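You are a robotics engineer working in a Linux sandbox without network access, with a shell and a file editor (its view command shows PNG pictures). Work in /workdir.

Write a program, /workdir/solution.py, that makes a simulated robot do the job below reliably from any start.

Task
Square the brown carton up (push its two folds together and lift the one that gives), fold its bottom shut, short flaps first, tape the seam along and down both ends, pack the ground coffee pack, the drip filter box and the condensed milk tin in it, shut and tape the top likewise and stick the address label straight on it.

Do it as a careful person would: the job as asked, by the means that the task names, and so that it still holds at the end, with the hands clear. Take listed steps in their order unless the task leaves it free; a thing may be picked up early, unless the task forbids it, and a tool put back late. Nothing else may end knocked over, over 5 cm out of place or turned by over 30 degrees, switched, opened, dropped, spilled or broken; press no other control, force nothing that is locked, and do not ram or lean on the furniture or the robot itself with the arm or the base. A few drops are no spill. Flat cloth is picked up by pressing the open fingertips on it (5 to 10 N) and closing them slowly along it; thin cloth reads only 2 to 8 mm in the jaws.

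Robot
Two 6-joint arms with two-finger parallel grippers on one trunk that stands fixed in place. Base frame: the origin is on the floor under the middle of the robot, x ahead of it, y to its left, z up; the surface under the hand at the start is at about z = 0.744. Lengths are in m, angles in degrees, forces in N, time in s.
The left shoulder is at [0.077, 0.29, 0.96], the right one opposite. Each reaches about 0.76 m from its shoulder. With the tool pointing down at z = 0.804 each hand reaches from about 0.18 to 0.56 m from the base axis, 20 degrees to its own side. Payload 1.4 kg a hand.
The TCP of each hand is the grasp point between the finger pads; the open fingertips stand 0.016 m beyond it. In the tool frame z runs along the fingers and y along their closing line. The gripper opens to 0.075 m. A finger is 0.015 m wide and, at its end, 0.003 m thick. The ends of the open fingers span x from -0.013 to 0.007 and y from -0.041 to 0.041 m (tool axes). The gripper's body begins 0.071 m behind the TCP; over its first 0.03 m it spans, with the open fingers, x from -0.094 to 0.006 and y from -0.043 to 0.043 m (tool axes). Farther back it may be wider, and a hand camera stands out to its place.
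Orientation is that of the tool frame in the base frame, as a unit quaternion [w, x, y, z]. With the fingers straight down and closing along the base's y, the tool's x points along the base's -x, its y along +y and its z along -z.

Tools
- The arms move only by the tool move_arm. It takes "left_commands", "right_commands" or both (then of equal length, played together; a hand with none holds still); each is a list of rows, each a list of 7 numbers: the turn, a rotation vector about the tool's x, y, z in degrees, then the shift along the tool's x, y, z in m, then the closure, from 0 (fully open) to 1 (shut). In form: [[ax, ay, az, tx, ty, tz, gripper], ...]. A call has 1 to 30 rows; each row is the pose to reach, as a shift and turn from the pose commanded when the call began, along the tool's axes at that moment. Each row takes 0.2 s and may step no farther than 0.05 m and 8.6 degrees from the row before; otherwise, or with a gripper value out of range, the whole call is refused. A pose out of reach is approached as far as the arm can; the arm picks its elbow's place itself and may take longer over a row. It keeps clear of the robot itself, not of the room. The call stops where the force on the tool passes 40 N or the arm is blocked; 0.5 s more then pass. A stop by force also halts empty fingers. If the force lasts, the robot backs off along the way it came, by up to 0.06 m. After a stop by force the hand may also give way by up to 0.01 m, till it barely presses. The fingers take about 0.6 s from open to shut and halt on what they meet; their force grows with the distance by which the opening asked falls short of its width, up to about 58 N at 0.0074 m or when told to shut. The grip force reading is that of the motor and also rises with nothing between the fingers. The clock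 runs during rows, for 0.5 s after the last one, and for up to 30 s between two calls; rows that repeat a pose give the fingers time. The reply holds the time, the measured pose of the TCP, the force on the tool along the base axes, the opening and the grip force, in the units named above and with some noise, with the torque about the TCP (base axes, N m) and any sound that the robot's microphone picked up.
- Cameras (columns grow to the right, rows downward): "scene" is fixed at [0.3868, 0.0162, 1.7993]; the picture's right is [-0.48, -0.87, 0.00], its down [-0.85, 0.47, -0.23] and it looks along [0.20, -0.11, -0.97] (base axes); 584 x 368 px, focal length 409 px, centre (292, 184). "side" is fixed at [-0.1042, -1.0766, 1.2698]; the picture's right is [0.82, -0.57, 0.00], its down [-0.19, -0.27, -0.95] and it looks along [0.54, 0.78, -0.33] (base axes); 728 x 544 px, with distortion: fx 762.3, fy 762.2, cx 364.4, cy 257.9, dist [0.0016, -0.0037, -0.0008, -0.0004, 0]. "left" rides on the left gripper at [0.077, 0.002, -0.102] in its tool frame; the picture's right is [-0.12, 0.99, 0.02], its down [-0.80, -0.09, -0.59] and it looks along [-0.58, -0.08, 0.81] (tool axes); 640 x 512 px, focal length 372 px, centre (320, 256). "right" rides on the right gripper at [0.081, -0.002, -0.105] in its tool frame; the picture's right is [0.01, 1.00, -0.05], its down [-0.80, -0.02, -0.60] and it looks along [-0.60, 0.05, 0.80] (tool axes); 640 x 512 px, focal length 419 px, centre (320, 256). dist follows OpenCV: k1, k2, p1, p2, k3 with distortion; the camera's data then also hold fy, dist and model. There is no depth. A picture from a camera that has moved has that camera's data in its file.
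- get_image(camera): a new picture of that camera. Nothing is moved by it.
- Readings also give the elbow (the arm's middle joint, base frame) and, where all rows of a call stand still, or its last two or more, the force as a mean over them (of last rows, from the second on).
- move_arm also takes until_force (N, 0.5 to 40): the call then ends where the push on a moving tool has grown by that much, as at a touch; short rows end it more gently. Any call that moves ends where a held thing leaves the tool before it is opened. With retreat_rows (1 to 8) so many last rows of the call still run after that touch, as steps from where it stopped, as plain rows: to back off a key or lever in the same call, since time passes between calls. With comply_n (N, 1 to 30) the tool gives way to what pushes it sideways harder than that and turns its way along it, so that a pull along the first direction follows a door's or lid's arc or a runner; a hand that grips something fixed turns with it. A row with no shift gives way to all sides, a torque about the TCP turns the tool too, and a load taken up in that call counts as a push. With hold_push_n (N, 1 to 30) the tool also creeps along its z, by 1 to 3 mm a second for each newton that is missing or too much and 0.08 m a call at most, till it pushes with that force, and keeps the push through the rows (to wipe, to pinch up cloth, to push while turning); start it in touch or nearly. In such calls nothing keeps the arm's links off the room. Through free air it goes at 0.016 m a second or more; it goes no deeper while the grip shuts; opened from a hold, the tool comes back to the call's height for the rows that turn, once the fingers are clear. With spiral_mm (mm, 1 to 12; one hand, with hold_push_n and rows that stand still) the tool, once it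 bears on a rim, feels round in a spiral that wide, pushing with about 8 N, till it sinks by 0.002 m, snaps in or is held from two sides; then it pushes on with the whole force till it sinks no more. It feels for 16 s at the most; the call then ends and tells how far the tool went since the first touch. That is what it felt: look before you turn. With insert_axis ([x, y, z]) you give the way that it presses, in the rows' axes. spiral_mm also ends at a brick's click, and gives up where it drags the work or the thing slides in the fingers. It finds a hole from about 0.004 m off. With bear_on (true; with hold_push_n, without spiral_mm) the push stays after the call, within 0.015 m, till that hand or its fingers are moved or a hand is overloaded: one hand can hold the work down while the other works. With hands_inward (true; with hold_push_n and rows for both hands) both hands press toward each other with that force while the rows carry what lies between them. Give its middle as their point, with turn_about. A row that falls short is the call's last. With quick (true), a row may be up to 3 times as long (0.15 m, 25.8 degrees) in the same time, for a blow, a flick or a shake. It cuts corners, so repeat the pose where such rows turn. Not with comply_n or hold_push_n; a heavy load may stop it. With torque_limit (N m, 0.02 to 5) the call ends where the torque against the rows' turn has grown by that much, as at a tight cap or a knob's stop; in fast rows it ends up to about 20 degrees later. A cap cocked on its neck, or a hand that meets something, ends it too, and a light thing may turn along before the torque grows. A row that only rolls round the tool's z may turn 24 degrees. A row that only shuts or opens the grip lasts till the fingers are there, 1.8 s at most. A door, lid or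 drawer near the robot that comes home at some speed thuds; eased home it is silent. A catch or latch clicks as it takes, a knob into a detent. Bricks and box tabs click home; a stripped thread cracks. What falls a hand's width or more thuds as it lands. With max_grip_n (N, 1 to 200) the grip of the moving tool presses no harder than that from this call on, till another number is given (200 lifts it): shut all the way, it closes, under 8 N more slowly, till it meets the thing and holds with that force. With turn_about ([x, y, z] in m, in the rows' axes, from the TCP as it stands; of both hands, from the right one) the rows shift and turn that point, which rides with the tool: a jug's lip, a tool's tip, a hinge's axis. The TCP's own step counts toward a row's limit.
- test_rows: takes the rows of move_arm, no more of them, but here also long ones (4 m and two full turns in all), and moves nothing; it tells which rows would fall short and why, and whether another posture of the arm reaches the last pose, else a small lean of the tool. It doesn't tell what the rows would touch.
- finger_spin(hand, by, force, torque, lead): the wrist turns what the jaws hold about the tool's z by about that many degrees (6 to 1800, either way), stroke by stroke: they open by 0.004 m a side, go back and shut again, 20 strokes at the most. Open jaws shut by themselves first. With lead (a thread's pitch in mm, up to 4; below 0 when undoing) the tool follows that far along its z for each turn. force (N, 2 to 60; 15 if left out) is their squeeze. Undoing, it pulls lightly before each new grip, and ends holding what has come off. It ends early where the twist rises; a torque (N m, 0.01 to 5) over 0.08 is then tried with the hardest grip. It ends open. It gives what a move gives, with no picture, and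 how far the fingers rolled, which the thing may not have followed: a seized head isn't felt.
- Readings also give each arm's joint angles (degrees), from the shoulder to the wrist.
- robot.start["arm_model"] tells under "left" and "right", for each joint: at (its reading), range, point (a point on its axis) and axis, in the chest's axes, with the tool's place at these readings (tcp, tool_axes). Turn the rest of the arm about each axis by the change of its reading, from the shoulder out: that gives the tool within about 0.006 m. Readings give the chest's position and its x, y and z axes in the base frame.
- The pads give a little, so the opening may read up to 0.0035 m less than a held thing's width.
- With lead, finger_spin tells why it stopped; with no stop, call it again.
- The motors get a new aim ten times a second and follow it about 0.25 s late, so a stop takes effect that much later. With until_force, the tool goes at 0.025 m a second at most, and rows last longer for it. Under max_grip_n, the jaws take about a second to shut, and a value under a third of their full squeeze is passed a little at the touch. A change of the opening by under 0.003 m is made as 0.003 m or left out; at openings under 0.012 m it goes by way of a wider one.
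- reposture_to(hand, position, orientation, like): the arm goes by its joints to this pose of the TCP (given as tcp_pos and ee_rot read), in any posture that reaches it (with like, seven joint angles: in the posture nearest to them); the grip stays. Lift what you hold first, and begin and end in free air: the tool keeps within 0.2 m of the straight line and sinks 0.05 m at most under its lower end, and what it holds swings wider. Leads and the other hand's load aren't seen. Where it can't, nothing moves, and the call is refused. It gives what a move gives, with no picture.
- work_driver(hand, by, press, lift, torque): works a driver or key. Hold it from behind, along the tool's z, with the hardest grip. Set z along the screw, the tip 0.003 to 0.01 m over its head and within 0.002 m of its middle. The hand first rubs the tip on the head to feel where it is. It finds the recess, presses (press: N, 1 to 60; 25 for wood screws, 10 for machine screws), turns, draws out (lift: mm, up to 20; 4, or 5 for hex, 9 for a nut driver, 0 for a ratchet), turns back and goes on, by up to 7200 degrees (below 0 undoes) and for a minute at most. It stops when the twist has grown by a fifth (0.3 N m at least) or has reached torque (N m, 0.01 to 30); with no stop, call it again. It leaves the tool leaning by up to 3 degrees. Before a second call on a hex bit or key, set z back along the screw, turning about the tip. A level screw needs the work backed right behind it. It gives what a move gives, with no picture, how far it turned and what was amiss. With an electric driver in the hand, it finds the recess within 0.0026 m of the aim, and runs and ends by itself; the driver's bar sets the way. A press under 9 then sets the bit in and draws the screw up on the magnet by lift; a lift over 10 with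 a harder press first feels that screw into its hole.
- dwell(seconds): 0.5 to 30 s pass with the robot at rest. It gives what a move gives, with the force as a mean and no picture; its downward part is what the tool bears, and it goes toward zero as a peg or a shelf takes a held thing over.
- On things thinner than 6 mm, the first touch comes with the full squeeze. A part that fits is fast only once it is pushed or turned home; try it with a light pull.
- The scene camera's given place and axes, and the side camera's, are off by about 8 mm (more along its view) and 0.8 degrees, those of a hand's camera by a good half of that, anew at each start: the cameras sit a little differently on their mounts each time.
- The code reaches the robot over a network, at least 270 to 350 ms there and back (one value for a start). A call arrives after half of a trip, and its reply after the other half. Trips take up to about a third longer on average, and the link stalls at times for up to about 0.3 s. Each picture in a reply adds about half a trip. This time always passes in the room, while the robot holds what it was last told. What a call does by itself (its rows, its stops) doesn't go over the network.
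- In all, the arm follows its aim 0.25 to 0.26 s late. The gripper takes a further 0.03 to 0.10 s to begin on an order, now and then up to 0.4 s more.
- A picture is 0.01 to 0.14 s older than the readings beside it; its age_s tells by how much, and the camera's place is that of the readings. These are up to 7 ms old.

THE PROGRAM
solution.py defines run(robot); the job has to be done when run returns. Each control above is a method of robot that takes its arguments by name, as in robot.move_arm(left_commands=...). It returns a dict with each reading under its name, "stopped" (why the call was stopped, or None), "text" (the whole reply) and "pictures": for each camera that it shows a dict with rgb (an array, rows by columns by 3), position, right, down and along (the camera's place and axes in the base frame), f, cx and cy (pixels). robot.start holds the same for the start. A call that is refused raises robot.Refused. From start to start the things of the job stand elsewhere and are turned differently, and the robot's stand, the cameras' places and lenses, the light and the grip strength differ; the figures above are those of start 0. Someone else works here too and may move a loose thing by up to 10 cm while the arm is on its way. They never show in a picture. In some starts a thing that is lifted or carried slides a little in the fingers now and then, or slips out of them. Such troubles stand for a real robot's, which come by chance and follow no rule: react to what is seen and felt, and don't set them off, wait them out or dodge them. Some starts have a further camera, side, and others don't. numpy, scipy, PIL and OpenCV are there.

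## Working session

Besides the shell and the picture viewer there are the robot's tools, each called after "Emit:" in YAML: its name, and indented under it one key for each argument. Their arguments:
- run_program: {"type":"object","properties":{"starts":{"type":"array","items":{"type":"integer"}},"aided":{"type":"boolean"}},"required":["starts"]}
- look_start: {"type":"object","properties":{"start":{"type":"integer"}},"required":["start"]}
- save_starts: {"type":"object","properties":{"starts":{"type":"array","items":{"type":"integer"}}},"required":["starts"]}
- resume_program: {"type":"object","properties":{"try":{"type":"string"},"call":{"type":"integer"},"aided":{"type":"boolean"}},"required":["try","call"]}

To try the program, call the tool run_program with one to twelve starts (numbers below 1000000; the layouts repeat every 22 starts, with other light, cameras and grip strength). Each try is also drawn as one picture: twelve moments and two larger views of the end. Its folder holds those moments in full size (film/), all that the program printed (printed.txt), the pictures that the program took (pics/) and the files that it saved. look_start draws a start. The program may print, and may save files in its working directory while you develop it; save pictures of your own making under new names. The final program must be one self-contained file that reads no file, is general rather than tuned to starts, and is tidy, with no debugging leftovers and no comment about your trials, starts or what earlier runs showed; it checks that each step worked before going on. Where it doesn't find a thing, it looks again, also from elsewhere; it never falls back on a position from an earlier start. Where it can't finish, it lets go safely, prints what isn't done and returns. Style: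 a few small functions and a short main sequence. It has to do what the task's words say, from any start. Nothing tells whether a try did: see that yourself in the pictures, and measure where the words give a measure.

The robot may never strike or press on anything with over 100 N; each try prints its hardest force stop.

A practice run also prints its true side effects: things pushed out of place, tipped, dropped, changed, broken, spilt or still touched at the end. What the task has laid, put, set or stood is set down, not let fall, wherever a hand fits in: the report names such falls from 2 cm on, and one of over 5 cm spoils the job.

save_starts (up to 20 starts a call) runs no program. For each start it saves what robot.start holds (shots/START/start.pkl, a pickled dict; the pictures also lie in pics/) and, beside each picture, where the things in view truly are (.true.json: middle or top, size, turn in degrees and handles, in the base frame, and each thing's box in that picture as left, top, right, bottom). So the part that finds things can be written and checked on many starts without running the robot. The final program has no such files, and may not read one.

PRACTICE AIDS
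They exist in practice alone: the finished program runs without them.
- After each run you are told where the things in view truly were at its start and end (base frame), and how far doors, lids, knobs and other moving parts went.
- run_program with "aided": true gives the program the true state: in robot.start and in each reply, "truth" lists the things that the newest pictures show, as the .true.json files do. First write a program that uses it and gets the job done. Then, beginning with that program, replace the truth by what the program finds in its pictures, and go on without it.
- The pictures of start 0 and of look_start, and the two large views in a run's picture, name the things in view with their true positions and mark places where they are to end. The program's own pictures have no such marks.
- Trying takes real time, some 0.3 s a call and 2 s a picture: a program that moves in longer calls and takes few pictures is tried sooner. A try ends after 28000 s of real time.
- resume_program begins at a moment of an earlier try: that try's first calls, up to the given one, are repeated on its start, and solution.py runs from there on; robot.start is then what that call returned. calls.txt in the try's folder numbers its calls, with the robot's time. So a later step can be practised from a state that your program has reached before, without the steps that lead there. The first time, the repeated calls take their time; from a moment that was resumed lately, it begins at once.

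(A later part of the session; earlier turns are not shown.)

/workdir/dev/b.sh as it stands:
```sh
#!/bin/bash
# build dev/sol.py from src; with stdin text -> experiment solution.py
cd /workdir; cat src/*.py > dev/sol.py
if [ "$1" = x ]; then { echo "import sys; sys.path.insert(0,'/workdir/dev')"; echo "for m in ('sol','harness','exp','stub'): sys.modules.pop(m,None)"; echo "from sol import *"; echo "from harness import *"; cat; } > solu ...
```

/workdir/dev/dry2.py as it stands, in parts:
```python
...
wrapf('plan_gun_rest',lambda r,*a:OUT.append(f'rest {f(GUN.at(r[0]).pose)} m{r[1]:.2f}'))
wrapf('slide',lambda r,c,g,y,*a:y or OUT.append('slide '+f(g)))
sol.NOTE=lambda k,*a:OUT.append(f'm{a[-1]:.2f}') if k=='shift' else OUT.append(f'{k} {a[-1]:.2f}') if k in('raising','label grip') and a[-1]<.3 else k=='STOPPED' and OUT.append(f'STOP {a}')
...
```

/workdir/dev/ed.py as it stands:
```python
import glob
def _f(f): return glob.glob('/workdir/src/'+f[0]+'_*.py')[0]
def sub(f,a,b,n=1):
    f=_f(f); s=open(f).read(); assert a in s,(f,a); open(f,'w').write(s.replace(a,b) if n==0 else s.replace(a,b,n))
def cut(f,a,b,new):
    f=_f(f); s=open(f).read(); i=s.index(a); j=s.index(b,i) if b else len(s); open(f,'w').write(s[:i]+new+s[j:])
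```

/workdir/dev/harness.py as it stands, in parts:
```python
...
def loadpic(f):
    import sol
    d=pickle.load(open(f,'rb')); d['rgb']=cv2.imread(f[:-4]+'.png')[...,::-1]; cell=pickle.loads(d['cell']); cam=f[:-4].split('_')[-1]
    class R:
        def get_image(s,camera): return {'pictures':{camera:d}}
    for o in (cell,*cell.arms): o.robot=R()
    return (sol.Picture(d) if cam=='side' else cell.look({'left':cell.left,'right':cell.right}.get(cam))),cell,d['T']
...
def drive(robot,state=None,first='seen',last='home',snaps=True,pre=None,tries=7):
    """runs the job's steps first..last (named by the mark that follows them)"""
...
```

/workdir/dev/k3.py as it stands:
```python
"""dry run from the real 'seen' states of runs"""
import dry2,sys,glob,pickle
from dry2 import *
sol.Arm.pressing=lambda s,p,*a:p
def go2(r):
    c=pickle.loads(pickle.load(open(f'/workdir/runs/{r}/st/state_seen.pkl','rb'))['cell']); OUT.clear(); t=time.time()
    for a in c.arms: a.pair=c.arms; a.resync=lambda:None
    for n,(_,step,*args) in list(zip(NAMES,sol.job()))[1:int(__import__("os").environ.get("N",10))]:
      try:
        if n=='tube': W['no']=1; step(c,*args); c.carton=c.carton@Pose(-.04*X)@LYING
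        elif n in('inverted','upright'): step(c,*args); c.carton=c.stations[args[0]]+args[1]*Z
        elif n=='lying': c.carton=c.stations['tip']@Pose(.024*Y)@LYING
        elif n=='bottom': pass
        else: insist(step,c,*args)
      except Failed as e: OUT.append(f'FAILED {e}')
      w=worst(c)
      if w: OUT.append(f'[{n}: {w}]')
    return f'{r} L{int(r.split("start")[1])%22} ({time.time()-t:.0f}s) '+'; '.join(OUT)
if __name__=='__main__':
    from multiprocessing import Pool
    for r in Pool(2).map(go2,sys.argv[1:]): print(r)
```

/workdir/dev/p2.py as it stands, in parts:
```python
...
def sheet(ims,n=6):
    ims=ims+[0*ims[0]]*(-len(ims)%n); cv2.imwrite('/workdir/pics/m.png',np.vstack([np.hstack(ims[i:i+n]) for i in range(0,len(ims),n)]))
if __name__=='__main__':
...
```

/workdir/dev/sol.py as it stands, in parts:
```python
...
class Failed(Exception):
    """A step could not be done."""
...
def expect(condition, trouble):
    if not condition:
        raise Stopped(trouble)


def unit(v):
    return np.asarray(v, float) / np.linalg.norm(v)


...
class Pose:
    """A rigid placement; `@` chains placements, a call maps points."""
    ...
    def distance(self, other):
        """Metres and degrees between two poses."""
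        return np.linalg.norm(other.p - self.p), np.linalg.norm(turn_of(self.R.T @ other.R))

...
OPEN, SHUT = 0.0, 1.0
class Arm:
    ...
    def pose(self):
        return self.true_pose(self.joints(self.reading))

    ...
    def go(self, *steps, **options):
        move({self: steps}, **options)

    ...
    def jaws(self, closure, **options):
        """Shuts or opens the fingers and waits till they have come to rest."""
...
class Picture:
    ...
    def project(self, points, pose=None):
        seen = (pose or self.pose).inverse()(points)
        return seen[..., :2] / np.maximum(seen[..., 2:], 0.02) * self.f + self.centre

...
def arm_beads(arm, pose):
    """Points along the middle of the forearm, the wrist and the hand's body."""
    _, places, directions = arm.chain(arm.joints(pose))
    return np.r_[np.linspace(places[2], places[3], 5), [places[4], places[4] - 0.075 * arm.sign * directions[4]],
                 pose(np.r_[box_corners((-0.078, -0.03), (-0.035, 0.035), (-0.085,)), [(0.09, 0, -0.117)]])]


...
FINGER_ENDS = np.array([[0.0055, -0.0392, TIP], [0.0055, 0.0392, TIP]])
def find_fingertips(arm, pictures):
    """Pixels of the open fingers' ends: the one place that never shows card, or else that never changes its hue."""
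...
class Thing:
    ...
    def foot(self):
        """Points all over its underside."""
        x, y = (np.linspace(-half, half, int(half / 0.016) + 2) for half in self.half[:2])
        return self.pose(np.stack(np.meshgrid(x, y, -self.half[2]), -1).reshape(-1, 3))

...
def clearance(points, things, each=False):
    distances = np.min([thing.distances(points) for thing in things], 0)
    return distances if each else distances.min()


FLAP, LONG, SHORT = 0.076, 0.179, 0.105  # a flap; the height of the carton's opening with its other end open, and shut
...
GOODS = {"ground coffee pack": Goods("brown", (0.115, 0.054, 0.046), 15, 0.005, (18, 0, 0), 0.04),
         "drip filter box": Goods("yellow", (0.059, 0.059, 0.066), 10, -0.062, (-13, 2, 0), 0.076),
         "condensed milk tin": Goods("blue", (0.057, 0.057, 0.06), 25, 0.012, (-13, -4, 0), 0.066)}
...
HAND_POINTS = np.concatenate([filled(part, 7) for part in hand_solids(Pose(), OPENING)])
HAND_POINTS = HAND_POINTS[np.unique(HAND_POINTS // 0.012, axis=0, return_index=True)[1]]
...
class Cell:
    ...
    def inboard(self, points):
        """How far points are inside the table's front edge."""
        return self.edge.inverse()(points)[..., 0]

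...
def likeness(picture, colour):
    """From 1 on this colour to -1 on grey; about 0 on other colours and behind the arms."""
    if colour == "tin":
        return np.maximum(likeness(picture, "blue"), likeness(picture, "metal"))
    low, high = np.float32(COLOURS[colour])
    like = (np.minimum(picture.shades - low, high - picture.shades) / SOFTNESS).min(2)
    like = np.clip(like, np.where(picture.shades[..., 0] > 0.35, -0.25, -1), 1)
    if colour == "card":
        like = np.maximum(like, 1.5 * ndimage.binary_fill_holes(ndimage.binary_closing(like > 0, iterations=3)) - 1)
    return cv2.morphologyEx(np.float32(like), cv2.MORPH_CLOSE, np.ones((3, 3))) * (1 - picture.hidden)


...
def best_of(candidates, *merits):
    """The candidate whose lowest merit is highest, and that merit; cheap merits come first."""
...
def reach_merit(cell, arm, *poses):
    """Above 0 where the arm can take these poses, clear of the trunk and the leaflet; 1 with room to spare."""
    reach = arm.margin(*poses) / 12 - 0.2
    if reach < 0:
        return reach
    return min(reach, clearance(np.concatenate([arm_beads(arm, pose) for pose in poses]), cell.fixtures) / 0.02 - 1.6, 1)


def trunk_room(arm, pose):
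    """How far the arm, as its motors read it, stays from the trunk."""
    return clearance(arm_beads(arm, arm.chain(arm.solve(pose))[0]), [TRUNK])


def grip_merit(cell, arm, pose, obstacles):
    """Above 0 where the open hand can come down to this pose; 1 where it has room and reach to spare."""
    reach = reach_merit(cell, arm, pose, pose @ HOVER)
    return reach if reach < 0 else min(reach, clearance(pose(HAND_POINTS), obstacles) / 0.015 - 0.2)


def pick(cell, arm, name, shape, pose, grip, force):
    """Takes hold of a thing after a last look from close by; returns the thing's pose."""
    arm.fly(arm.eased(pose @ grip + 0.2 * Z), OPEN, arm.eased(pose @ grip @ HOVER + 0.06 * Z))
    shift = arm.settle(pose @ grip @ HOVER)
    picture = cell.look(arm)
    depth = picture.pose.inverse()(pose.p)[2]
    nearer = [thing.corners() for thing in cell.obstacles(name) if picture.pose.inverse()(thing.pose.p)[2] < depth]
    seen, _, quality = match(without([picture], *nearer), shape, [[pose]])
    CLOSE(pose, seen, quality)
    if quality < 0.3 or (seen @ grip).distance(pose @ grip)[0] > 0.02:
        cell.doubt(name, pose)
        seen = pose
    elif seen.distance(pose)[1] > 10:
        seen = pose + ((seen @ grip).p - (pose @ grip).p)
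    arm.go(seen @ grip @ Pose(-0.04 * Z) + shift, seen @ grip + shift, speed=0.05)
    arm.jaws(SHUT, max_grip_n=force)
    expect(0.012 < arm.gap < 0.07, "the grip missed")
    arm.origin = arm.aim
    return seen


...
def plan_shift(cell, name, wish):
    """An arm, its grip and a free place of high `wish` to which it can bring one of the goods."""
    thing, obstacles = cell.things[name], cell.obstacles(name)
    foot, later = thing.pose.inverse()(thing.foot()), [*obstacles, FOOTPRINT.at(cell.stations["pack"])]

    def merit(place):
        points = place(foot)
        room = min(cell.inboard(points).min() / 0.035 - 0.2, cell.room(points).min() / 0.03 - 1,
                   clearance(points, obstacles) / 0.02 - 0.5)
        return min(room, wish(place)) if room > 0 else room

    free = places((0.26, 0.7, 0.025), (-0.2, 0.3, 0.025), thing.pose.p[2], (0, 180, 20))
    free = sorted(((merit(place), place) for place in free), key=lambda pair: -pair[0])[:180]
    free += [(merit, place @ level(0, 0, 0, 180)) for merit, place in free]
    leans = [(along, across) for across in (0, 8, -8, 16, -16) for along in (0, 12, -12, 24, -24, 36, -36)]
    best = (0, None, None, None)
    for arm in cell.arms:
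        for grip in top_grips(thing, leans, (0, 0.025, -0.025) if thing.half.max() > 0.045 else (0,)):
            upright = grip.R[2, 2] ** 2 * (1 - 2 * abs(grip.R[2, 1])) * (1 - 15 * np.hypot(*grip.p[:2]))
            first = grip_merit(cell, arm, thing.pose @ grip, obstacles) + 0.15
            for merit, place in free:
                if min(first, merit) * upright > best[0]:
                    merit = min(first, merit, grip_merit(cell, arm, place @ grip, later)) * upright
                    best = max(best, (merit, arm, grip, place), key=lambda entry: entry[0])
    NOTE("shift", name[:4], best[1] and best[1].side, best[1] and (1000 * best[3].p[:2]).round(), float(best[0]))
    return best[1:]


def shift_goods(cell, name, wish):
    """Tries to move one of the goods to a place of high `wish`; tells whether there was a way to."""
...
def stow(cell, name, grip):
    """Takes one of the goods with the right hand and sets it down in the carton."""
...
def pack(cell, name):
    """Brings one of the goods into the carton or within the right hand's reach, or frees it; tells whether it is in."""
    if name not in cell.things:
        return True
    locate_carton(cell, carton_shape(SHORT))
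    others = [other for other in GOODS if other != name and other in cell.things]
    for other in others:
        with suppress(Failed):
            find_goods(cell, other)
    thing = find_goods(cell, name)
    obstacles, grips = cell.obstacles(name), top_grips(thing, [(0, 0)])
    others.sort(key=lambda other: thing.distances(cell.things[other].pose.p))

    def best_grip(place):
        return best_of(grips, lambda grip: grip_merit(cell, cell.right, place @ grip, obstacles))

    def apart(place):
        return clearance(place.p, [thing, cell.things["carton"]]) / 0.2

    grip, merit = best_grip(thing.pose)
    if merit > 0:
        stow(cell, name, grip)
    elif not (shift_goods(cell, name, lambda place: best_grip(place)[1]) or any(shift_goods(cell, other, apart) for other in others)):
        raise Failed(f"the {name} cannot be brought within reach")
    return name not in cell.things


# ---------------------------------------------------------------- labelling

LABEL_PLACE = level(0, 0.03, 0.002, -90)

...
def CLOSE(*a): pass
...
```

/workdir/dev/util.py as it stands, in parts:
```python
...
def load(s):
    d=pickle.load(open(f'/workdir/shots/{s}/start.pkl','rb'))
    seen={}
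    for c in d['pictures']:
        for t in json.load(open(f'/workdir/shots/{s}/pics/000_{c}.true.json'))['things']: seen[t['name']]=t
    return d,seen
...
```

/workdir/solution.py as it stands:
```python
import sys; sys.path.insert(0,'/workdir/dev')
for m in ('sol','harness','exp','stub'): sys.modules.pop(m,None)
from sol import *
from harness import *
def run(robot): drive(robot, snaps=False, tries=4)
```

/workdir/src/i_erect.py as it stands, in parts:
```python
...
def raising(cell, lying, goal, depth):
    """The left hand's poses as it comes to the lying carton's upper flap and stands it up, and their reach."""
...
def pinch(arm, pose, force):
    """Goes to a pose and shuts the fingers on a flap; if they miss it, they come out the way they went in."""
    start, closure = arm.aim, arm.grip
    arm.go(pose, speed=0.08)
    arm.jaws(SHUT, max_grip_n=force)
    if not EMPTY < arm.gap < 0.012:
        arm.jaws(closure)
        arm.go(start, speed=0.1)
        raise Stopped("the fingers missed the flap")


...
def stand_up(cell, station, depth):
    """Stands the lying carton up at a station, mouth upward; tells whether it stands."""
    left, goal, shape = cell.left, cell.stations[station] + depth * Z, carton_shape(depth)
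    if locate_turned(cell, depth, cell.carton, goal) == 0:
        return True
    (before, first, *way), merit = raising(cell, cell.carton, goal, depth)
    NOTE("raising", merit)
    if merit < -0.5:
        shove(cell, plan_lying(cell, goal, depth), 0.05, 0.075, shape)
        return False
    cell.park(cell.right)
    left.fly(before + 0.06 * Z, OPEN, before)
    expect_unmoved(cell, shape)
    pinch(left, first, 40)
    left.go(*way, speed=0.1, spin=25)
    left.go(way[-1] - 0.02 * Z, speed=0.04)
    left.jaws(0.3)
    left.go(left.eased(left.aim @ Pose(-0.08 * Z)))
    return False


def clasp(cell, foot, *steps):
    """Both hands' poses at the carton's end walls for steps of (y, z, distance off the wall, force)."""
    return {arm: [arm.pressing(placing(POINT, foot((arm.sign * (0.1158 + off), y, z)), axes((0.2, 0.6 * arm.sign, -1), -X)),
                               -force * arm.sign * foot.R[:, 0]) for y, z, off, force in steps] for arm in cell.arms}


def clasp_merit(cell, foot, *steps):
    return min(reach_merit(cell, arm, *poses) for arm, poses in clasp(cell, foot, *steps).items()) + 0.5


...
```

```bash
cd /workdir/dev && python3 - <<'E'
from ed import *
sub('g','''        return np.maximum(likeness(picture, "blue"), likeness(picture, "metal"))
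''','''        glare = np.clip((picture.rgb.min(2) - 225) / 15, -1, 1) * (1 - picture.hidden)
        return np.max([likeness(picture, "blue"), likeness(picture, "metal"), glare], 0)
''')
sub('h','if quality < 0.3 or (seen @ grip)','if quality < 0.16 or (seen @ grip)')
sub('h','''    arm.jaws(SHUT, max_grip_n=force)
    expect(0.012 < arm.gap < 0.07, "the grip missed")''','''    expect(arm.pose.p[2] < (seen @ grip).p[2] + 0.009, f"a finger has landed on the {name}")
    arm.jaws(SHUT, max_grip_n=force)
    expect(0.012 < arm.gap < 0.07, "the grip missed")''')
sub('h','''    return reach if reach < 0 else min(reach, clearance(pose(HAND_POINTS), obstacles) / 0.015 - 0.2)
''','''    return reach if reach < 0 else min(reach, clearance(pose(HAND_POINTS), obstacles) / 0.015 - 0.2,
                                       clearance(arm_beads(arm, pose)[:7], obstacles) / 0.015 - 2.7)
''')
sub('h','''    leans = [(along, across) for across in (0, 8, -8, 16, -16) for along in (0, 12, -12, 24, -24, 36, -36)]
''','''    leans = [(along, across) for across in (0, 8, -8, 16, -16) for along in (0, 12, -12, 24, -24, 36, -36, 46, -46)
             if abs(along) < 40 or thing.half[2] > 0.025]
''')
sub('i','if merit < -0.5:','if merit < -0.5 or trunk_room(left, before) < 0.032:')
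cut('l','''    others.sort(key''',None,'''
    def best_grip(place):
        return best_of(grips, lambda grip: grip_merit(cell, cell.right, place @ grip, obstacles))

    shifts = [(name, lambda place: best_grip(place)[1]),
              *[(other, lambda place: clearance(place.p, [thing, cell.things["carton"]]) / 0.2)
                for other in others if clearance(thing.foot(), [cell.things[other]]) < 0.08],
              (name, lambda place: 1 - place.distance(thing.pose - 0.1 * X)[0] / 0.08)]
    grip, merit = best_grip(thing.pose)
    if merit > 0:
        stow(cell, name, grip)
    elif not any(shift_goods(cell, *shift) for shift in shifts):
        raise Failed(f"the {name} cannot be brought within reach")
    return name not in cell.things


''')
E
./b.sh; cat > k7.py <<'E'
from p2 import *
import re
# height over the goal at the end of each pick's descent; trunk room before stand_up
H=[];T=[]
for run in sorted(glob.glob('/workdir/runs/08[235678]_start*')):
    L=open(run+'/log.txt').read()
    for m in re.finditer(r'g=75\n  CLOSE.*\n#(\d+) ([lr]) \S+ d=(\S+)/\d+ F=(\S+) g=7\d\n#\d+ .*g=(\d+)',L):
        c=pickle.loads(pickle.load(open(f'{run}/st/state_{m[1]}.pkl','rb'))['cell']); a=c.left if m[2]=='l' else c.right
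        d,k=min((np.linalg.norm((t.pose.p-a.pose.p)[:2])-(.1 if k=='gun' else 0),k) for k,t in c.things.items() if k in GOODS or k=='gun')
        if d>.05 or a.pose.p[2]>.84: continue
        t=c.things[k]; z=t.pose.p[2]+(-.004 if k=='gun' else t.half[2]-.007); H.append((round((a.pose.p[2]-z)*1000),int(m[5]),k[:3],m[4],run[-12:],m[1]))
    for m in re.finditer(r'NOTE raising (\S+)\n(?:#\d+ r .*\n|#\d+ repos.*\n)*#(\d+) l [^|\n]*\n',L):
        c=pickle.loads(pickle.load(open(f'{run}/st/state_{m[2]}.pkl','rb'))['cell']); second='MARK lying' in L[:m.start()]
        dp=SHORT if second else LONG; (b,f,*w),mer=raising(c,c.carton,c.stations['pack' if second else 'fold bottom']+dp*Z,dp)
        T.append((round(1000*trunk_room(c.left,b)),round(1000*min(trunk_room(c.left,x) for x in (f,*w))),float(m[1]),'OOR' in ''.join(L[m.start():].split('\n')[:9]),run[-12:]))
print(len(H),sorted(H)[::-1][:16]); print(len(T),sorted(set(T),key=lambda t:min(t[:2]))[:24])
E
OMP_NUM_THREADS=1 python3 k7.py
```

```text
499 [(18, 0, 'dri', '0,4,16', '/088_start57', '461'), (16, 72, 'dri', '-3,0,25', '/082_start85', '392'), (13, 0, 'con', '-4,4,9', '/088_start35', '206'), (13, 0, 'con', '-3,4,9', '/088_start35', '177'), (12, 0, 'con', '-3,4,10', '/088_start35', '151'), (11, 0, 'dri', '-3,0,9', '/086_start35', '416'), (10, 1, 'con', '-7,2,6', '088_start101', '735'), (6, 22, 'gun', '-7,4,6', '/082_start87', '102'), (5, 22, 'gun', '0,0,2', '087_start142', '232'), (4, 61, 'con', '0,0,1', '/082_start79', '160'), (4, 60, 'dri', '0,-1,1', '085_start146', '437'), (4, 59, 'dri', '-1,1,2', '/086_start35', '433'), (4, 57, 'con', '1,-1,0', '085_start146', '477'), (4, 22, 'gun', '-2,2,4', '087_start143', '254'), (3, 62, 'con', '-8,-2,1', '083_start100', '569'), (3, 60, 'dri', '0,0,2', '085_start147', '518')]
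99 [(0, 0, -0.275, True, '088_start145'), (0, 0, -0.266, True, '088_start145'), (0, 0, -0.265, True, '088_start145'), (0, 0, -0.273, True, '088_start145'), (0, 0, -0.267, True, '088_start145'), (0, 0, -0.284, True, '088_start145'), (8, 20, -0.074, False, '087_start101'), (18, 39, -0.348, False, '088_start167'), (20, 39, -0.343, False, '087_start167'), (23, 47, 0.023, False, '/088_start13'), (24, 42, 0.168, False, '/086_start35'), (28, 41, 0.077, False, '/088_start57'), (29, 42, 0.148, False, '/087_start57'), (32, 51, 0.616, False, '085_start146'), (35, 56, 0.596, False, '/082_start87'), (35, 65, 0.917, False, '/088_start13'), (36, 65, 0.872, False, '/087_start13'), (38, 58, 0.27, False, '/086_start35'), (41, 61, 0.33, False, '088_start167'), (42, 54, 0.295, False, '/083_start88'), (45, 42, 0.226, False, '088_start101'), (47, 43, 0.065, False, '088_start123'), (47, 43, 0.118, False, '087_start123'), (44, 50, 0.552, False, '/083_start89')]
```

```bash
cd /workdir/dev && python3 - <<'E'
from ed import *
cut('h','''    arm.go(seen @ grip @ Pose(-0.04 * Z) + shift''','''    arm.jaws(SHUT, max_grip_n=force)
    expect(0.012''','''
    def comes_down(goal):
        arm.go(goal @ Pose(-0.04 * Z) + shift, goal + shift, speed=0.05)
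        return arm.pose.p[2] < goal.p[2] + 0.008

    expect(any(comes_down(seen @ grip @ Pose(aside * Y)) for aside in (0, 0.009, -0.009)), f"a finger lands on the {name}")
''')
sub('i','trunk_room(left, before) < 0.032','trunk_room(left, before) < 0.022')
E
./b.sh; N=10 OMP_NUM_THREADS=1 python3 k3.py 088_start{13,35,57,101,123,145,167,100,56} 082_start{70,73,75,77,78,81,82,83,85,86,87} 085_start{136,137,142,146,147,148,149,150,159} 083_start{88,89} 087_start3 | sed 's/[lr]q[23][^] ]* *//g; s/l\(drip\|cond\|grou\)[^] ]* *//g; s/\[[a-z]*: \];*//g; s/rest [^;]*; //; s/flat [^;]*; //; s/m0.[3-9][0-9]; //g; s/m1.00; //g; s/ ([0-9]*s)//; s/^....start//; s/\([a-z]*:[lr][0-9]*,[-0-9]*\),[-0-9]*/\1/g' | cut -c1-200; sed -n 60,144p ../src/d_calibrate.py
```

```text
13 L13 grou:l535,175; cond:l610,175;  raising -0.61; m0.14; grou:l335,-50; drip:l385,-25;  cond:l335,-50
35 L13 grou:l535,150; m0.25; cond:l535,225;  raising -0.26; grou:l410,-25;  drip:l385,-25; cond:l410,25
57 L13 grou:l535,150; m0.16; cond:r660,-50;  raising -0.25; grou:l385,0; drip:l360,-50;  m0.22; cond:r410,25
101 L13 grou:l510,175; m0.28; cond:l610,150;  raising -0.14; [upright: lwall-17@shove:1514]; grou:l360,-25; drip:l385,-25; cond:l410,25
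123 L13 grou:l510,175; cond:l610,150;  raising -0.22; [upright: lwall-23@shove:1514]; grou:l360,-25; drip:l385,-25; cond:l335,-50
145 L13 grou:l535,150; m0.20; cond:l535,225;  raising -0.01; grou:l385,-25; drip:l385,-25;  cond:l310,-75
167 L13 grou:l585,150; m0.28; cond:l485,175;  raising -0.01; [upright: lwall-13@shove:1514]; grou:l385,-25; drip:l385,-25;  cond:l360,-50
100 L12 m0.29; grou:l585,175; drip:l685,125; cond:l610,250;   raising 0.00; grou:l410,-25; m0.27; drip:l360,-50;  cond:l360,-50; 
56 L12 grou:l610,200; drip:l635,125; m0.24; cond:r660,-200; raising 0.03; m0.12; grou:l360,-50; drip:l360,-50; cond:r385,-25
70 L4 drip:l435,175; drip:l335,-50; cond:l335,-75
73 L7 grou:l460,275; grou:l435,0; drip:l460,0; cond:l460,-50
75 L9  grou:l385,-50; drip:l385,-25; cond:l385,-50
77 L11 drip:l535,275; grou:l410,-25; drip:l410,-25; cond:l410,-50
78 L12 grou:l560,175; drip:l660,125; cond:l610,250; raising -0.69; grou:l410,-25; drip:l360,-50; cond:l385,-25
81 L15  grou:l385,25; drip:l385,-25; cond:l385,25
82 L16   grou:l460,-50;  drip:l435,-25; cond:l435,-25; 
83 L17   grou:l385,-50; drip:l360,-25; cond:l385,-50
85 L19  grou:l410,0; drip:l385,-50; 
86 L20 grou:l335,25; drip:l335,-50; cond:l335,-50
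87 L21  grou:l435,-50; drip:l410,-50; cond:l410,-50
136 L4 drip:l435,150; drip:l335,-75; cond:l335,-75
137 L5 grou:l585,150;   grou:l460,-50; drip:l435,-50; cond:l410,-50; 
142 L10   grou:l335,-25; drip:l310,50; cond:l310,50
146 L14    grou:l435,0;  drip:l435,-25;  cond:l460,0; 
147 L15  grou:l385,25; drip:l385,-25; cond:l410,0; 
148 L16 cond:l410,150; grou:l435,-25; drip:l410,0; cond:l410,-50
149 L17   grou:l385,-50; drip:l385,-50; cond:l385,-50
150 L18   grou:l410,0;  drip:l410,-50;  cond:l410,-50; 
159 L5 grou:l585,150; m0.27; cond:l685,125;  raising 0.18; grou:l435,-25;  drip:l410,-50; cond:l410,-75
88 L0 drip:l460,250;   grou:l460,-25; drip:l435,0; cond:l435,-25
89 L1 grou:l435,225; cond:l535,275; raising 0.27; grou:l435,25; drip:l435,0; cond:l410,-50
3 L3    grou:l385,-25; cond:l335,-25; 
        x, y = np.meshgrid(np.arange(0.022, 0.058, 0.002), np.r_[-0.11:-0.06:0.005, 0.06:0.11:0.005])
        shade = picture.sample(np.where(picture.hidden, np.nan, picture.rgb[..., 0]),
                               pose(np.stack([x, y, 0 * x + FLAT_MIDDLE[2]], -1)))
        return np.nansum(np.median(shade, 1) - shade.min(1))

    _, yaw, x, y = best
    return max((level(x, y, table, yaw + half) @ Pose(-FLAT_MIDDLE * X) for half in (0, 180)), key=slot_darkness)


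def viewpoints(arm, carton, count, random):
    """Joint angles, as unlike as can be, from which the hand camera sees the flat carton."""
    middle, found = carton(FLAT_MIDDLE), []
    for _ in range(4000):
        R = turn(random.uniform(-100, 100) * Z) @ turn(random.uniform(-55, 35) * Y) @ turn(random.uniform(-40, 40) * X) @ DOWN
        pose = Pose(middle - R @ (unit([-0.55, 0, 0.83]) * random.uniform(0.33, 0.42) + arm.mount.p), R)
        q, parts = arm.joints(pose), pose([[0, 0, 0], [0.1, 0, -0.12], [-0.09, 0, -0.08], [-0.045, 0, -0.2]])
        if (min((q - JOINT_LOW).min(), (JOINT_HIGH - q).min()) > 12 and 30 < q[4] < 150 and q[2] > 55
                and parts[:, 2].min() > middle[2] + 0.14 and parts[:, 0].min() > 0.2 and parts[:, 1].max() < 0.28
                and ((parts - middle)[:, :2] @ unit(middle[:2])).max() < 0.08):
            found.append(q)
    found = np.array(found)
    chosen = [found[np.abs(found - found.mean(0)).sum(1).argmin()]]
    while len(chosen) < count:
        apart = np.linalg.norm((found[:, None] - np.array(chosen)) * [1, 1, 1, 1, 1, 0.6], axis=2).min(1)
        chosen.append(found[apart.argmax()])
    return sorted(chosen, key=lambda q: q[5])


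FINGER_ENDS = np.array([[0.0055, -0.0392, TIP], [0.0055, 0.0392, TIP]])


def find_fingertips(arm, pictures):
    """Pixels of the open fingers' ends: the one place that never shows card, or else that never changes its hue."""
    ends, roots = (pictures[0].project(FINGER_ENDS + shift, arm.mount) for shift in (0 * Z, -0.01 * Z))

    def offset(image, end, root):
        patch = cv2.resize(cv2.getRectSubPix(image, (91, 91), tuple(end)), None, fx=4, fy=4)
        labels, _ = ndimage.label(patch < np.percentile(patch, [3, 70]).mean())
        finger = np.argwhere(labels == np.bincount(labels[labels > 0]).argmax())[:, ::-1]
        forward = finger @ unit(end - root)
        return (finger[forward > forward.max() - 8].mean(0) + 0.5) / 4 - 45.5

    warmth = np.array([picture.rgb[..., 0] - picture.rgb[..., 2] for picture in pictures])
    for image in (warmth.max(0), np.ptp(warmth, axis=0)):
        offsets = np.array([offset(image, end, root) for end, root in zip(ends, roots)])
        if np.ptp(offsets[:, 1]) < 8 and np.abs(offsets).max() < 35:
            return ends + offsets
    raise Stopped("the hand camera did not make out its fingertips")


def fit_errors(arms, views, tips, scene, carton):
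    """Fits both arms' errors, the scene camera's and the carton's pose to all matched pictures."""
    spread = np.array([1.2, 1.2, 1.2, 4, 3, 3, 0.2, 0.6, 25, 25, 25, 3, 3, 8, 0.5, 0.5, 0.5])
    usual = np.eye(17)[7]

    def off(picture, camera, placed, model, pixels, normals):
        return 0.25 * ((picture.project(placed(model), camera) - pixels) * normals).sum(1)

    def misfit(x):
        placed = carton.nudged(np.r_[x[:3], 0, 0, x[3]])
        parts = [off(scene[0], scene[0].told.nudged(x[4:10]), placed, *scene[1]) * 4,
                 x[4:10] / [5, 5, 12, 0.6, 0.6, 0.6]]
        for arm, error in zip(arms, x[10:].reshape(2, -1)):
            arm.error = error
            parts += [off(picture, arm.camera_pose(picture), placed, *matches) for picture, matches in views[arm]]
            parts += [(error - usual) / spread, (arm.true_pose(arm.home).p - arm.chain(arm.home)[0].p) / 0.008,
                      2 * (views[arm][0][0].project(FINGER_ENDS, arm.mount.nudged(error[11:])) - tips[arm]).ravel()]
        return np.concatenate(parts)

    fit = least_squares(misfit, np.zeros(44), x_scale="jac", max_nfev=6)
    fit = least_squares(misfit, fit.x, x_scale="jac", loss="soft_l1", max_nfev=12)
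    expect(np.median(np.abs(misfit(fit.x))) < 0.6, "the cameras and arms could not be matched up")
    return carton.nudged(np.r_[fit.x[:3], 0, 0, fit.x[3]]), fit.x[4:10]


def tone_of(pictures, carton):
    """What a camera makes of the table's warmth and the flat carton's greenness, and how light they are."""
    grid = carton(np.mgrid[-0.18:0.33:0.01, -0.19:0.2:0.01, 0.01:1].T[0])
    shades = np.concatenate([picture.sample(np.where(picture.hidden[..., None], np.nan, picture.shades), grid)
                             for picture in pictures]).reshape(-1, 3)
    split = np.nanpercentile(shades[:, 0], [15, 85]).mean()
    table, card = np.median(shades[shades[:, 0] < split], 0), np.median(shades[shades[:, 0] > split], 0)
    return np.float32([table[0], card[1], max(table[2], card[2])])
```

```bash
cd /workdir/dev && sed -i "s/wrapf('slide',lambda r,c,g,y,\*a:y or OUT.append('slide '+f(g)))/wrapf('slide',lambda r,c,g,y,*a:y<0 or OUT.append('slide '+f(g)))/" dry2.py && sed -i "s/elif n in('inverted','upright'): step(c,\*args); c.carton/elif n in('inverted','upright'): step(c,*args); OUT[-1].startswith('slide') and step(c,*args); c.carton/; s/elif n=='lying': c.carton/elif n=='lying': c.carton=c.stations['tape bottom']+LONG*Z; step(c); c.carton/" k3.py && N=7 OMP_NUM_THREADS=1 python3 k3.py 088_start{13,35,57,101,123,145,167,100,56} | sed 's/[lr]q[23][^] ]* *//g; s/\[[a-z]*: \];*//g; s/rest [^;]*; //; s/flat [^;]*; //; s/m[01].[0-9][0-9]; //g; s/ ([0-9]*s)//; s/^....start//; s/[a-z]*:[lr][0-9]*,[-0-9]*,[-0-9]*;//g' | cut -c1-220; grep -n "def balls" -A14 exp.py
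```

```text
13 L13    raising -0.61; slide 380,-120,-112
35 L13   [tube: ldrip22@arc:1428]; raising -0.26; slide 400,-80,-112
57 L13    raising -0.25; slide 400,-80,-112
101 L13   [tube: ldrip19@arc:1428]; [lying: rleaf-15@slide:1503]; raising -0.14; slide 400,0,-112; [upright: lwall-17@shove:1514]
123 L13   [tube: ldrip15@arc:1428]; raising -0.22; slide 400,0,-112; [upright: lwall-23@shove:1514]
145 L13   [tube: ldrip21@arc:1428]; raising -0.01; slide 380,-120,-112
167 L13    raising -0.01; slide 420,-20,-112; [upright: lwall-13@shove:1514]
100 L12      raising 0.00
56 L12    raising 0.03
62:def balls(arm,pose):
63-    _,P,D=arm.chain(arm.joints(pose))
64-    return np.concatenate([beads(P[1],P[2],.045,8),beads(P[2],P[3],.042,8),beads(P[3],P[4],.042,3),beads(P[4],P[4]-.075*arm.sign*D[4],.042,3),beads(P[4],pose([-.044,0,-.12]),.042,2),np.c_[pose(HANDB[:,:3]),HANDB[:,3]]])
65-GUNB=np.r_[beads([-.29,.032,0],[-.17,.032,0],.02,5),[[-.105,.059,0,.056],[-.04,.015,0,.03],[0,0,0,.02]]]
66-def gunballs(G): return np.c_[G(GUNB[:,:3]),GUNB[:,3]]
67-from scipy.spatial.distance import cdist
68-def gapb(A,B): return (cdist(A[:,:3],B[:,:3])-A[:,3:]-B[:,3]).min()
69-def mg(arm,*poses):
70-    q=np.array([arm.joints(p) for p in poses]); return min((q-JOINT_LOW).min(),(JOINT_HIGH-q).min())
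71-def ideal():
72-    import pickle
73-    c=pickle.loads(pickle.load(open('/workdir/runs/045_start3/st/state_229.pkl','rb'))['cell'])
74-    for a in c.arms: a.error=np.zeros(17)
75-    c.fixtures=[TRUNK]
76-    return c
```

```bash
cd /workdir/dev && python3 - <<'E'
from ed import *
sub('i','trunk_room(left, before) < 0.022','trunk_room(left, before) < 0.015')
sub('i','''    return min(reach_merit(cell, arm, *poses) for arm, poses in clasp(cell, foot, *steps).items()) + 0.5
''','''    """Above 0 where both hands can take these steps, and rise from the last clear of the wall and the leaflet."""
    return min(min(reach_merit(cell, arm, *poses) + 0.5, clearance(arm_beads(arm, risen), cell.fixtures) / 0.02 - 1.6)
               for arm, (*poses, risen) in clasp(cell, foot, *steps, (steps[-1][0], 0.19, 0.05, 0)).items())
''')
E
./b.sh; sed -i "s/lambda r,c,g,y,\*a:y<0 or OUT/lambda r,c,g,y,*a:OUT/" dry2.py;  N=7 OMP_NUM_THREADS=1 python3 k3.py 088_start{13,35,57,101,123,145,167,100,56,78} 085_start{137,159,142,136} | sed 's/[lr]q[23][^] ]* *//g; s/\[[a-z]*: \];*//g; s/rest [^;]*; //; s/flat [^;]*; //; s/m[01].[0-9][0-9]; //g; s/ ([0-9]*s)//; s/^....start//; s/[a-z]*:[lr][0-9]*,[-0-9]*,[-0-9]*;//g' | cut -c1-220; grep -h "NOTE tip" ../runs/085_start{137,159,142,136}/log.txt
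```

```text
13 L13    slide 380,-130,-104; raising -0.61; slide 380,-120,-112
35 L13   [tube: ldrip22@arc:1428]; slide 380,-70,-104; raising -0.26; slide 400,-80,-112
57 L13    slide 380,-70,-104; raising -0.25; slide 400,-80,-112
101 L13   [tube: ldrip19@arc:1428]; slide 380,-10,-96; [lying: rleaf-15@slide:1505]; raising -0.31; slide 400,-40,-112
123 L13   [tube: ldrip15@arc:1428]; slide 360,-30,-96; raising -0.27; slide 400,-40,-112
145 L13   [tube: ldrip21@arc:1428]; slide 380,-90,-104; raising -0.01; slide 380,-120,-112
167 L13    slide 400,-10,-88; raising -0.01; slide 420,-20,-64
100 L12      slide 420,-210,-88; raising 0.00
56 L12    slide 420,-210,-88; raising 0.03
78 L12    slide 400,-190,-88; raising -0.69; slide 380,-200,-112
137 L5   [tube: ldrip7@arc:1428 lcond20@arc:1428]; slide 440,-150,-88
159 L5   [tube: ldrip0@arc:1428]; slide 420,-150,-88; raising 0.18
142 L10 [room: ldrip7@drag_flat:1383];  slide 440,-150,-88
136 L4  slide 440,-150,-88
  NOTE tip [ 440. -150.] -88 0.8
  NOTE tip [ 420. -150.] -88 0.74
  NOTE tip [ 440. -150.] -88 0.8
  NOTE tip [ 440. -150.] -88 0.8
```

```bash
cd /workdir/dev && cat > k6.py <<'E'
from p2 import *
for r in (123,101,13,100):
    c=pickle.loads(pickle.load(open(f'/workdir/runs/088_start{r}/st/state_seen.pkl','rb'))['cell'])
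    print(r,[round(1000*float(c.inboard(np.array([x,y,.74])))) for x,y in ((.36,-.03),(.38,-.01),(.4,.01),(.38,-.07),(.4,-.04),(.38,-.13))])
E
python3 k6.py; grep -E "^#(2[0-9]|4[0-9]) " ../runs/088_start101/log.txt | cut -c1-100 | head -0; cat > k8.py <<'E'
from p2 import *
import sol
for r in ('088_start101','088_start123'):
    fs=sorted(glob.glob(f'/workdir/runs/{r}/0[0-4]*_p_*.pkl'))
    for side in ('left','right'):
        F=[f for f in fs if side in f][:11]; 
        if len(F)<11: continue
        L=[loadpic(f) for f in F]; c=L[0][1]; arm=getattr(c,side); P=[l[0] for l in L]
        try: print(r,side,find_fingertips(arm,P).round())
        except Stopped:
            print(r,side,'fail'); w=np.array([p.rgb[...,0]-p.rgb[...,2] for p in P]); ends=P[0].project(FINGER_ENDS,arm.mount); print(ends)
            ims=[]
            for im in (w.max(0),np.ptp(w,axis=0),np.max([p.rgb[...,1] for p in P],0)/2):
                im=np.uint8((im*2+30).clip(0,255))[...,None].repeat(3,2)
                for e in ends: cv2.rectangle(im,tuple(np.int32(e-45)),tuple(np.int32(e+45)),(0,255,0))
                ims.append(im[100:360,120:520])
            globals().setdefault('A',[]).append(np.hstack(ims))
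cv2.imwrite('/workdir/pics/m.png',np.vstack(A))
E
python3 k8.py
```

```text
123 [93, 97, 100, 134, 131, 171]
101 [89, 93, 96, 129, 127, 166]
13 [90, 94, 97, 131, 128, 168]
100 [68, 70, 72, 109, 105, 149]
088_start101 left [[181. 232.]
 [404. 207.]]
088_start101 right fail
[[225.743 229.138]
 [430.335 261.704]]
088_start123 left fail
[[223.598 270.245]
 [449.538 236.443]]
```

View /workdir/pics/m.png

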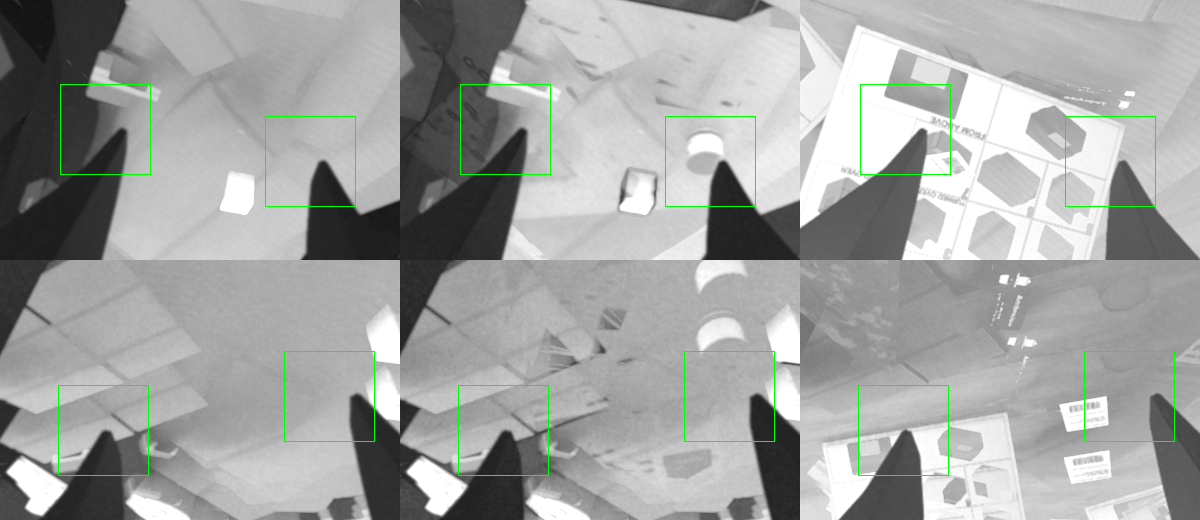

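```bash
cd /workdir/dev && cat > k8.py <<'E'
from p2 import *
import sol
from multiprocessing import Pool
def offset(image, end, root):
        patch = cv2.resize(cv2.getRectSubPix(image, (91, 91), tuple(end)), None, fx=4, fy=4)
        labels, _ = ndimage.label(patch < np.percentile(patch, [3, 70]).mean())
        finger = np.argwhere(labels == np.bincount(labels[labels > 0]).argmax())[:, ::-1]
        forward = finger @ unit(end - root)
        return (finger[forward > forward.max() - 8].mean(0) + 0.5) / 4 - 45.5
def go(r):
    fs=sorted(glob.glob(f'{r}/0[0-4]*_p_*.pkl')); out=[]
    for side in ('left','right'):
        F=[f for f in fs if side in f][:11]
        if len(F)<11: continue
        L=[loadpic(f) for f in F]; c=L[0][1]; arm=getattr(c,side); P=[l[0] for l in L]
        ends, roots = (P[0].project(FINGER_ENDS + shift, arm.mount) for shift in (0 * Z, -0.01 * Z))
        w=np.array([p.rgb[...,0]-p.rgb[...,2] for p in P])
        O=[np.array([offset(im,e,t) for e,t in zip(ends,roots)]) for im in (w.max(0),np.ptp(w,axis=0),np.max([p.shades[...,2] for p in P],0))]
        ok=[np.ptp(o[:,1])<8 and np.abs(o).max()<35 for o in O]
        out.append((r[-12:],side,ok,O))
    return out
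if __name__=='__main__':
    A=[x for o in Pool(2).map(go,sorted(glob.glob('/workdir/runs/08[2578]_start*'))) for x in o]; print(len(A))
    D=[]
    for r,s,ok,O in A:
        if not all(ok) or np.abs(O[0]-O[2]).max()>3: print(r,s,np.int_(ok),*[I(o.ravel()) for o in O])
        else: D.append((O[2]-O[0]).ravel())
    print(np.mean(D,0),np.std(D,0),'max ptp y',sorted(round(np.ptp(O[2][:,1]),1) for *_,O in A)[-8:],'max',sorted(round(np.abs(O[2]).max()) for *_,O in A)[-8:])
E
OMP_NUM_THREADS=1 python3 k8.py | sed 's/np.float64//g'
```

```text
90
/082_start70 left [1 0 1] -1,15,-8,16 43,-36,-8,15 0,16,-8,15
/082_start73 left [1 0 1] -7,14,-16,14 44,-45,-16,14 -7,14,-16,14
/082_start75 right [1 0 1] 4,10,2,9 43,-39,2,9 4,10,2,9
/082_start79 right [0 1 1] -8,-45,11,6 13,6,11,4 13,7,12,6
/082_start81 left [1 0 1] 10,25,-1,26 41,-40,-1,26 10,25,-1,26
/082_start82 left [1 0 1] -10,-7,-1,-6 44,-45,-1,-6 -10,-6,-1,-7
/082_start86 left [1 0 1] 21,17,13,17 43,-45,13,17 21,17,13,16
/082_start87 left [1 0 1] -3,23,-3,24 44,-45,-3,24 -3,23,-3,24
085_start146 left [1 0 1] 15,2,8,1 36,-43,8,1 15,2,8,1
085_start148 left [1 0 1] 4,-7,10,-8 43,-45,10,-8 4,-8,9,-9
085_start150 left [1 0 1] 4,-2,-13,-2 44,-45,-14,-2 4,-2,-13,-3
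087_start101 right [0 0 1] -19,-45,11,0 -20,-45,11,0 18,1,11,0
087_start123 left [0 0 1] 44,-1,25,-1 44,-2,24,-1 4,1,25,-1
s/087_start3 left [1 0 1] -5,2,7,0 30,-31,7,0 -4,3,7,0
088_start101 right [0 0 1] -19,-45,11,0 -20,-45,11,0 18,1,11,0
088_start123 left [0 0 1] 44,-1,25,-1 44,-1,24,-1 3,1,25,-1
[ 0.214 -0.004 -0.173 -0.313] [0.279 0.334 0.225 0.336] max ptp y [(2.4), (2.4), (2.5), (2.6), (2.7), (2.9), (3.4), (4.1)] max [19, 21, 21, 21, 24, 25, 25, 26]
```

```bash
cd /workdir/dev && python3 - <<'E'
from ed import *
sub('d','''the one place that never shows card, or else that never changes its hue."""''','''the one place that is never light, or else that never shows card."""''')
sub('d','''    warmth = np.array([picture.rgb[..., 0] - picture.rgb[..., 2] for picture in pictures])
    for image in (warmth.max(0), np.ptp(warmth, axis=0)):
''','''    for image in np.max([(picture.shades[..., 2], picture.rgb[..., 0] - picture.rgb[..., 2]) for picture in pictures], 0):
''')
E
cd .. && dev/b.sh x <<'E'
def run(robot): drive(robot, snaps=False, tries=4)
E
```

```text
(no output)
```

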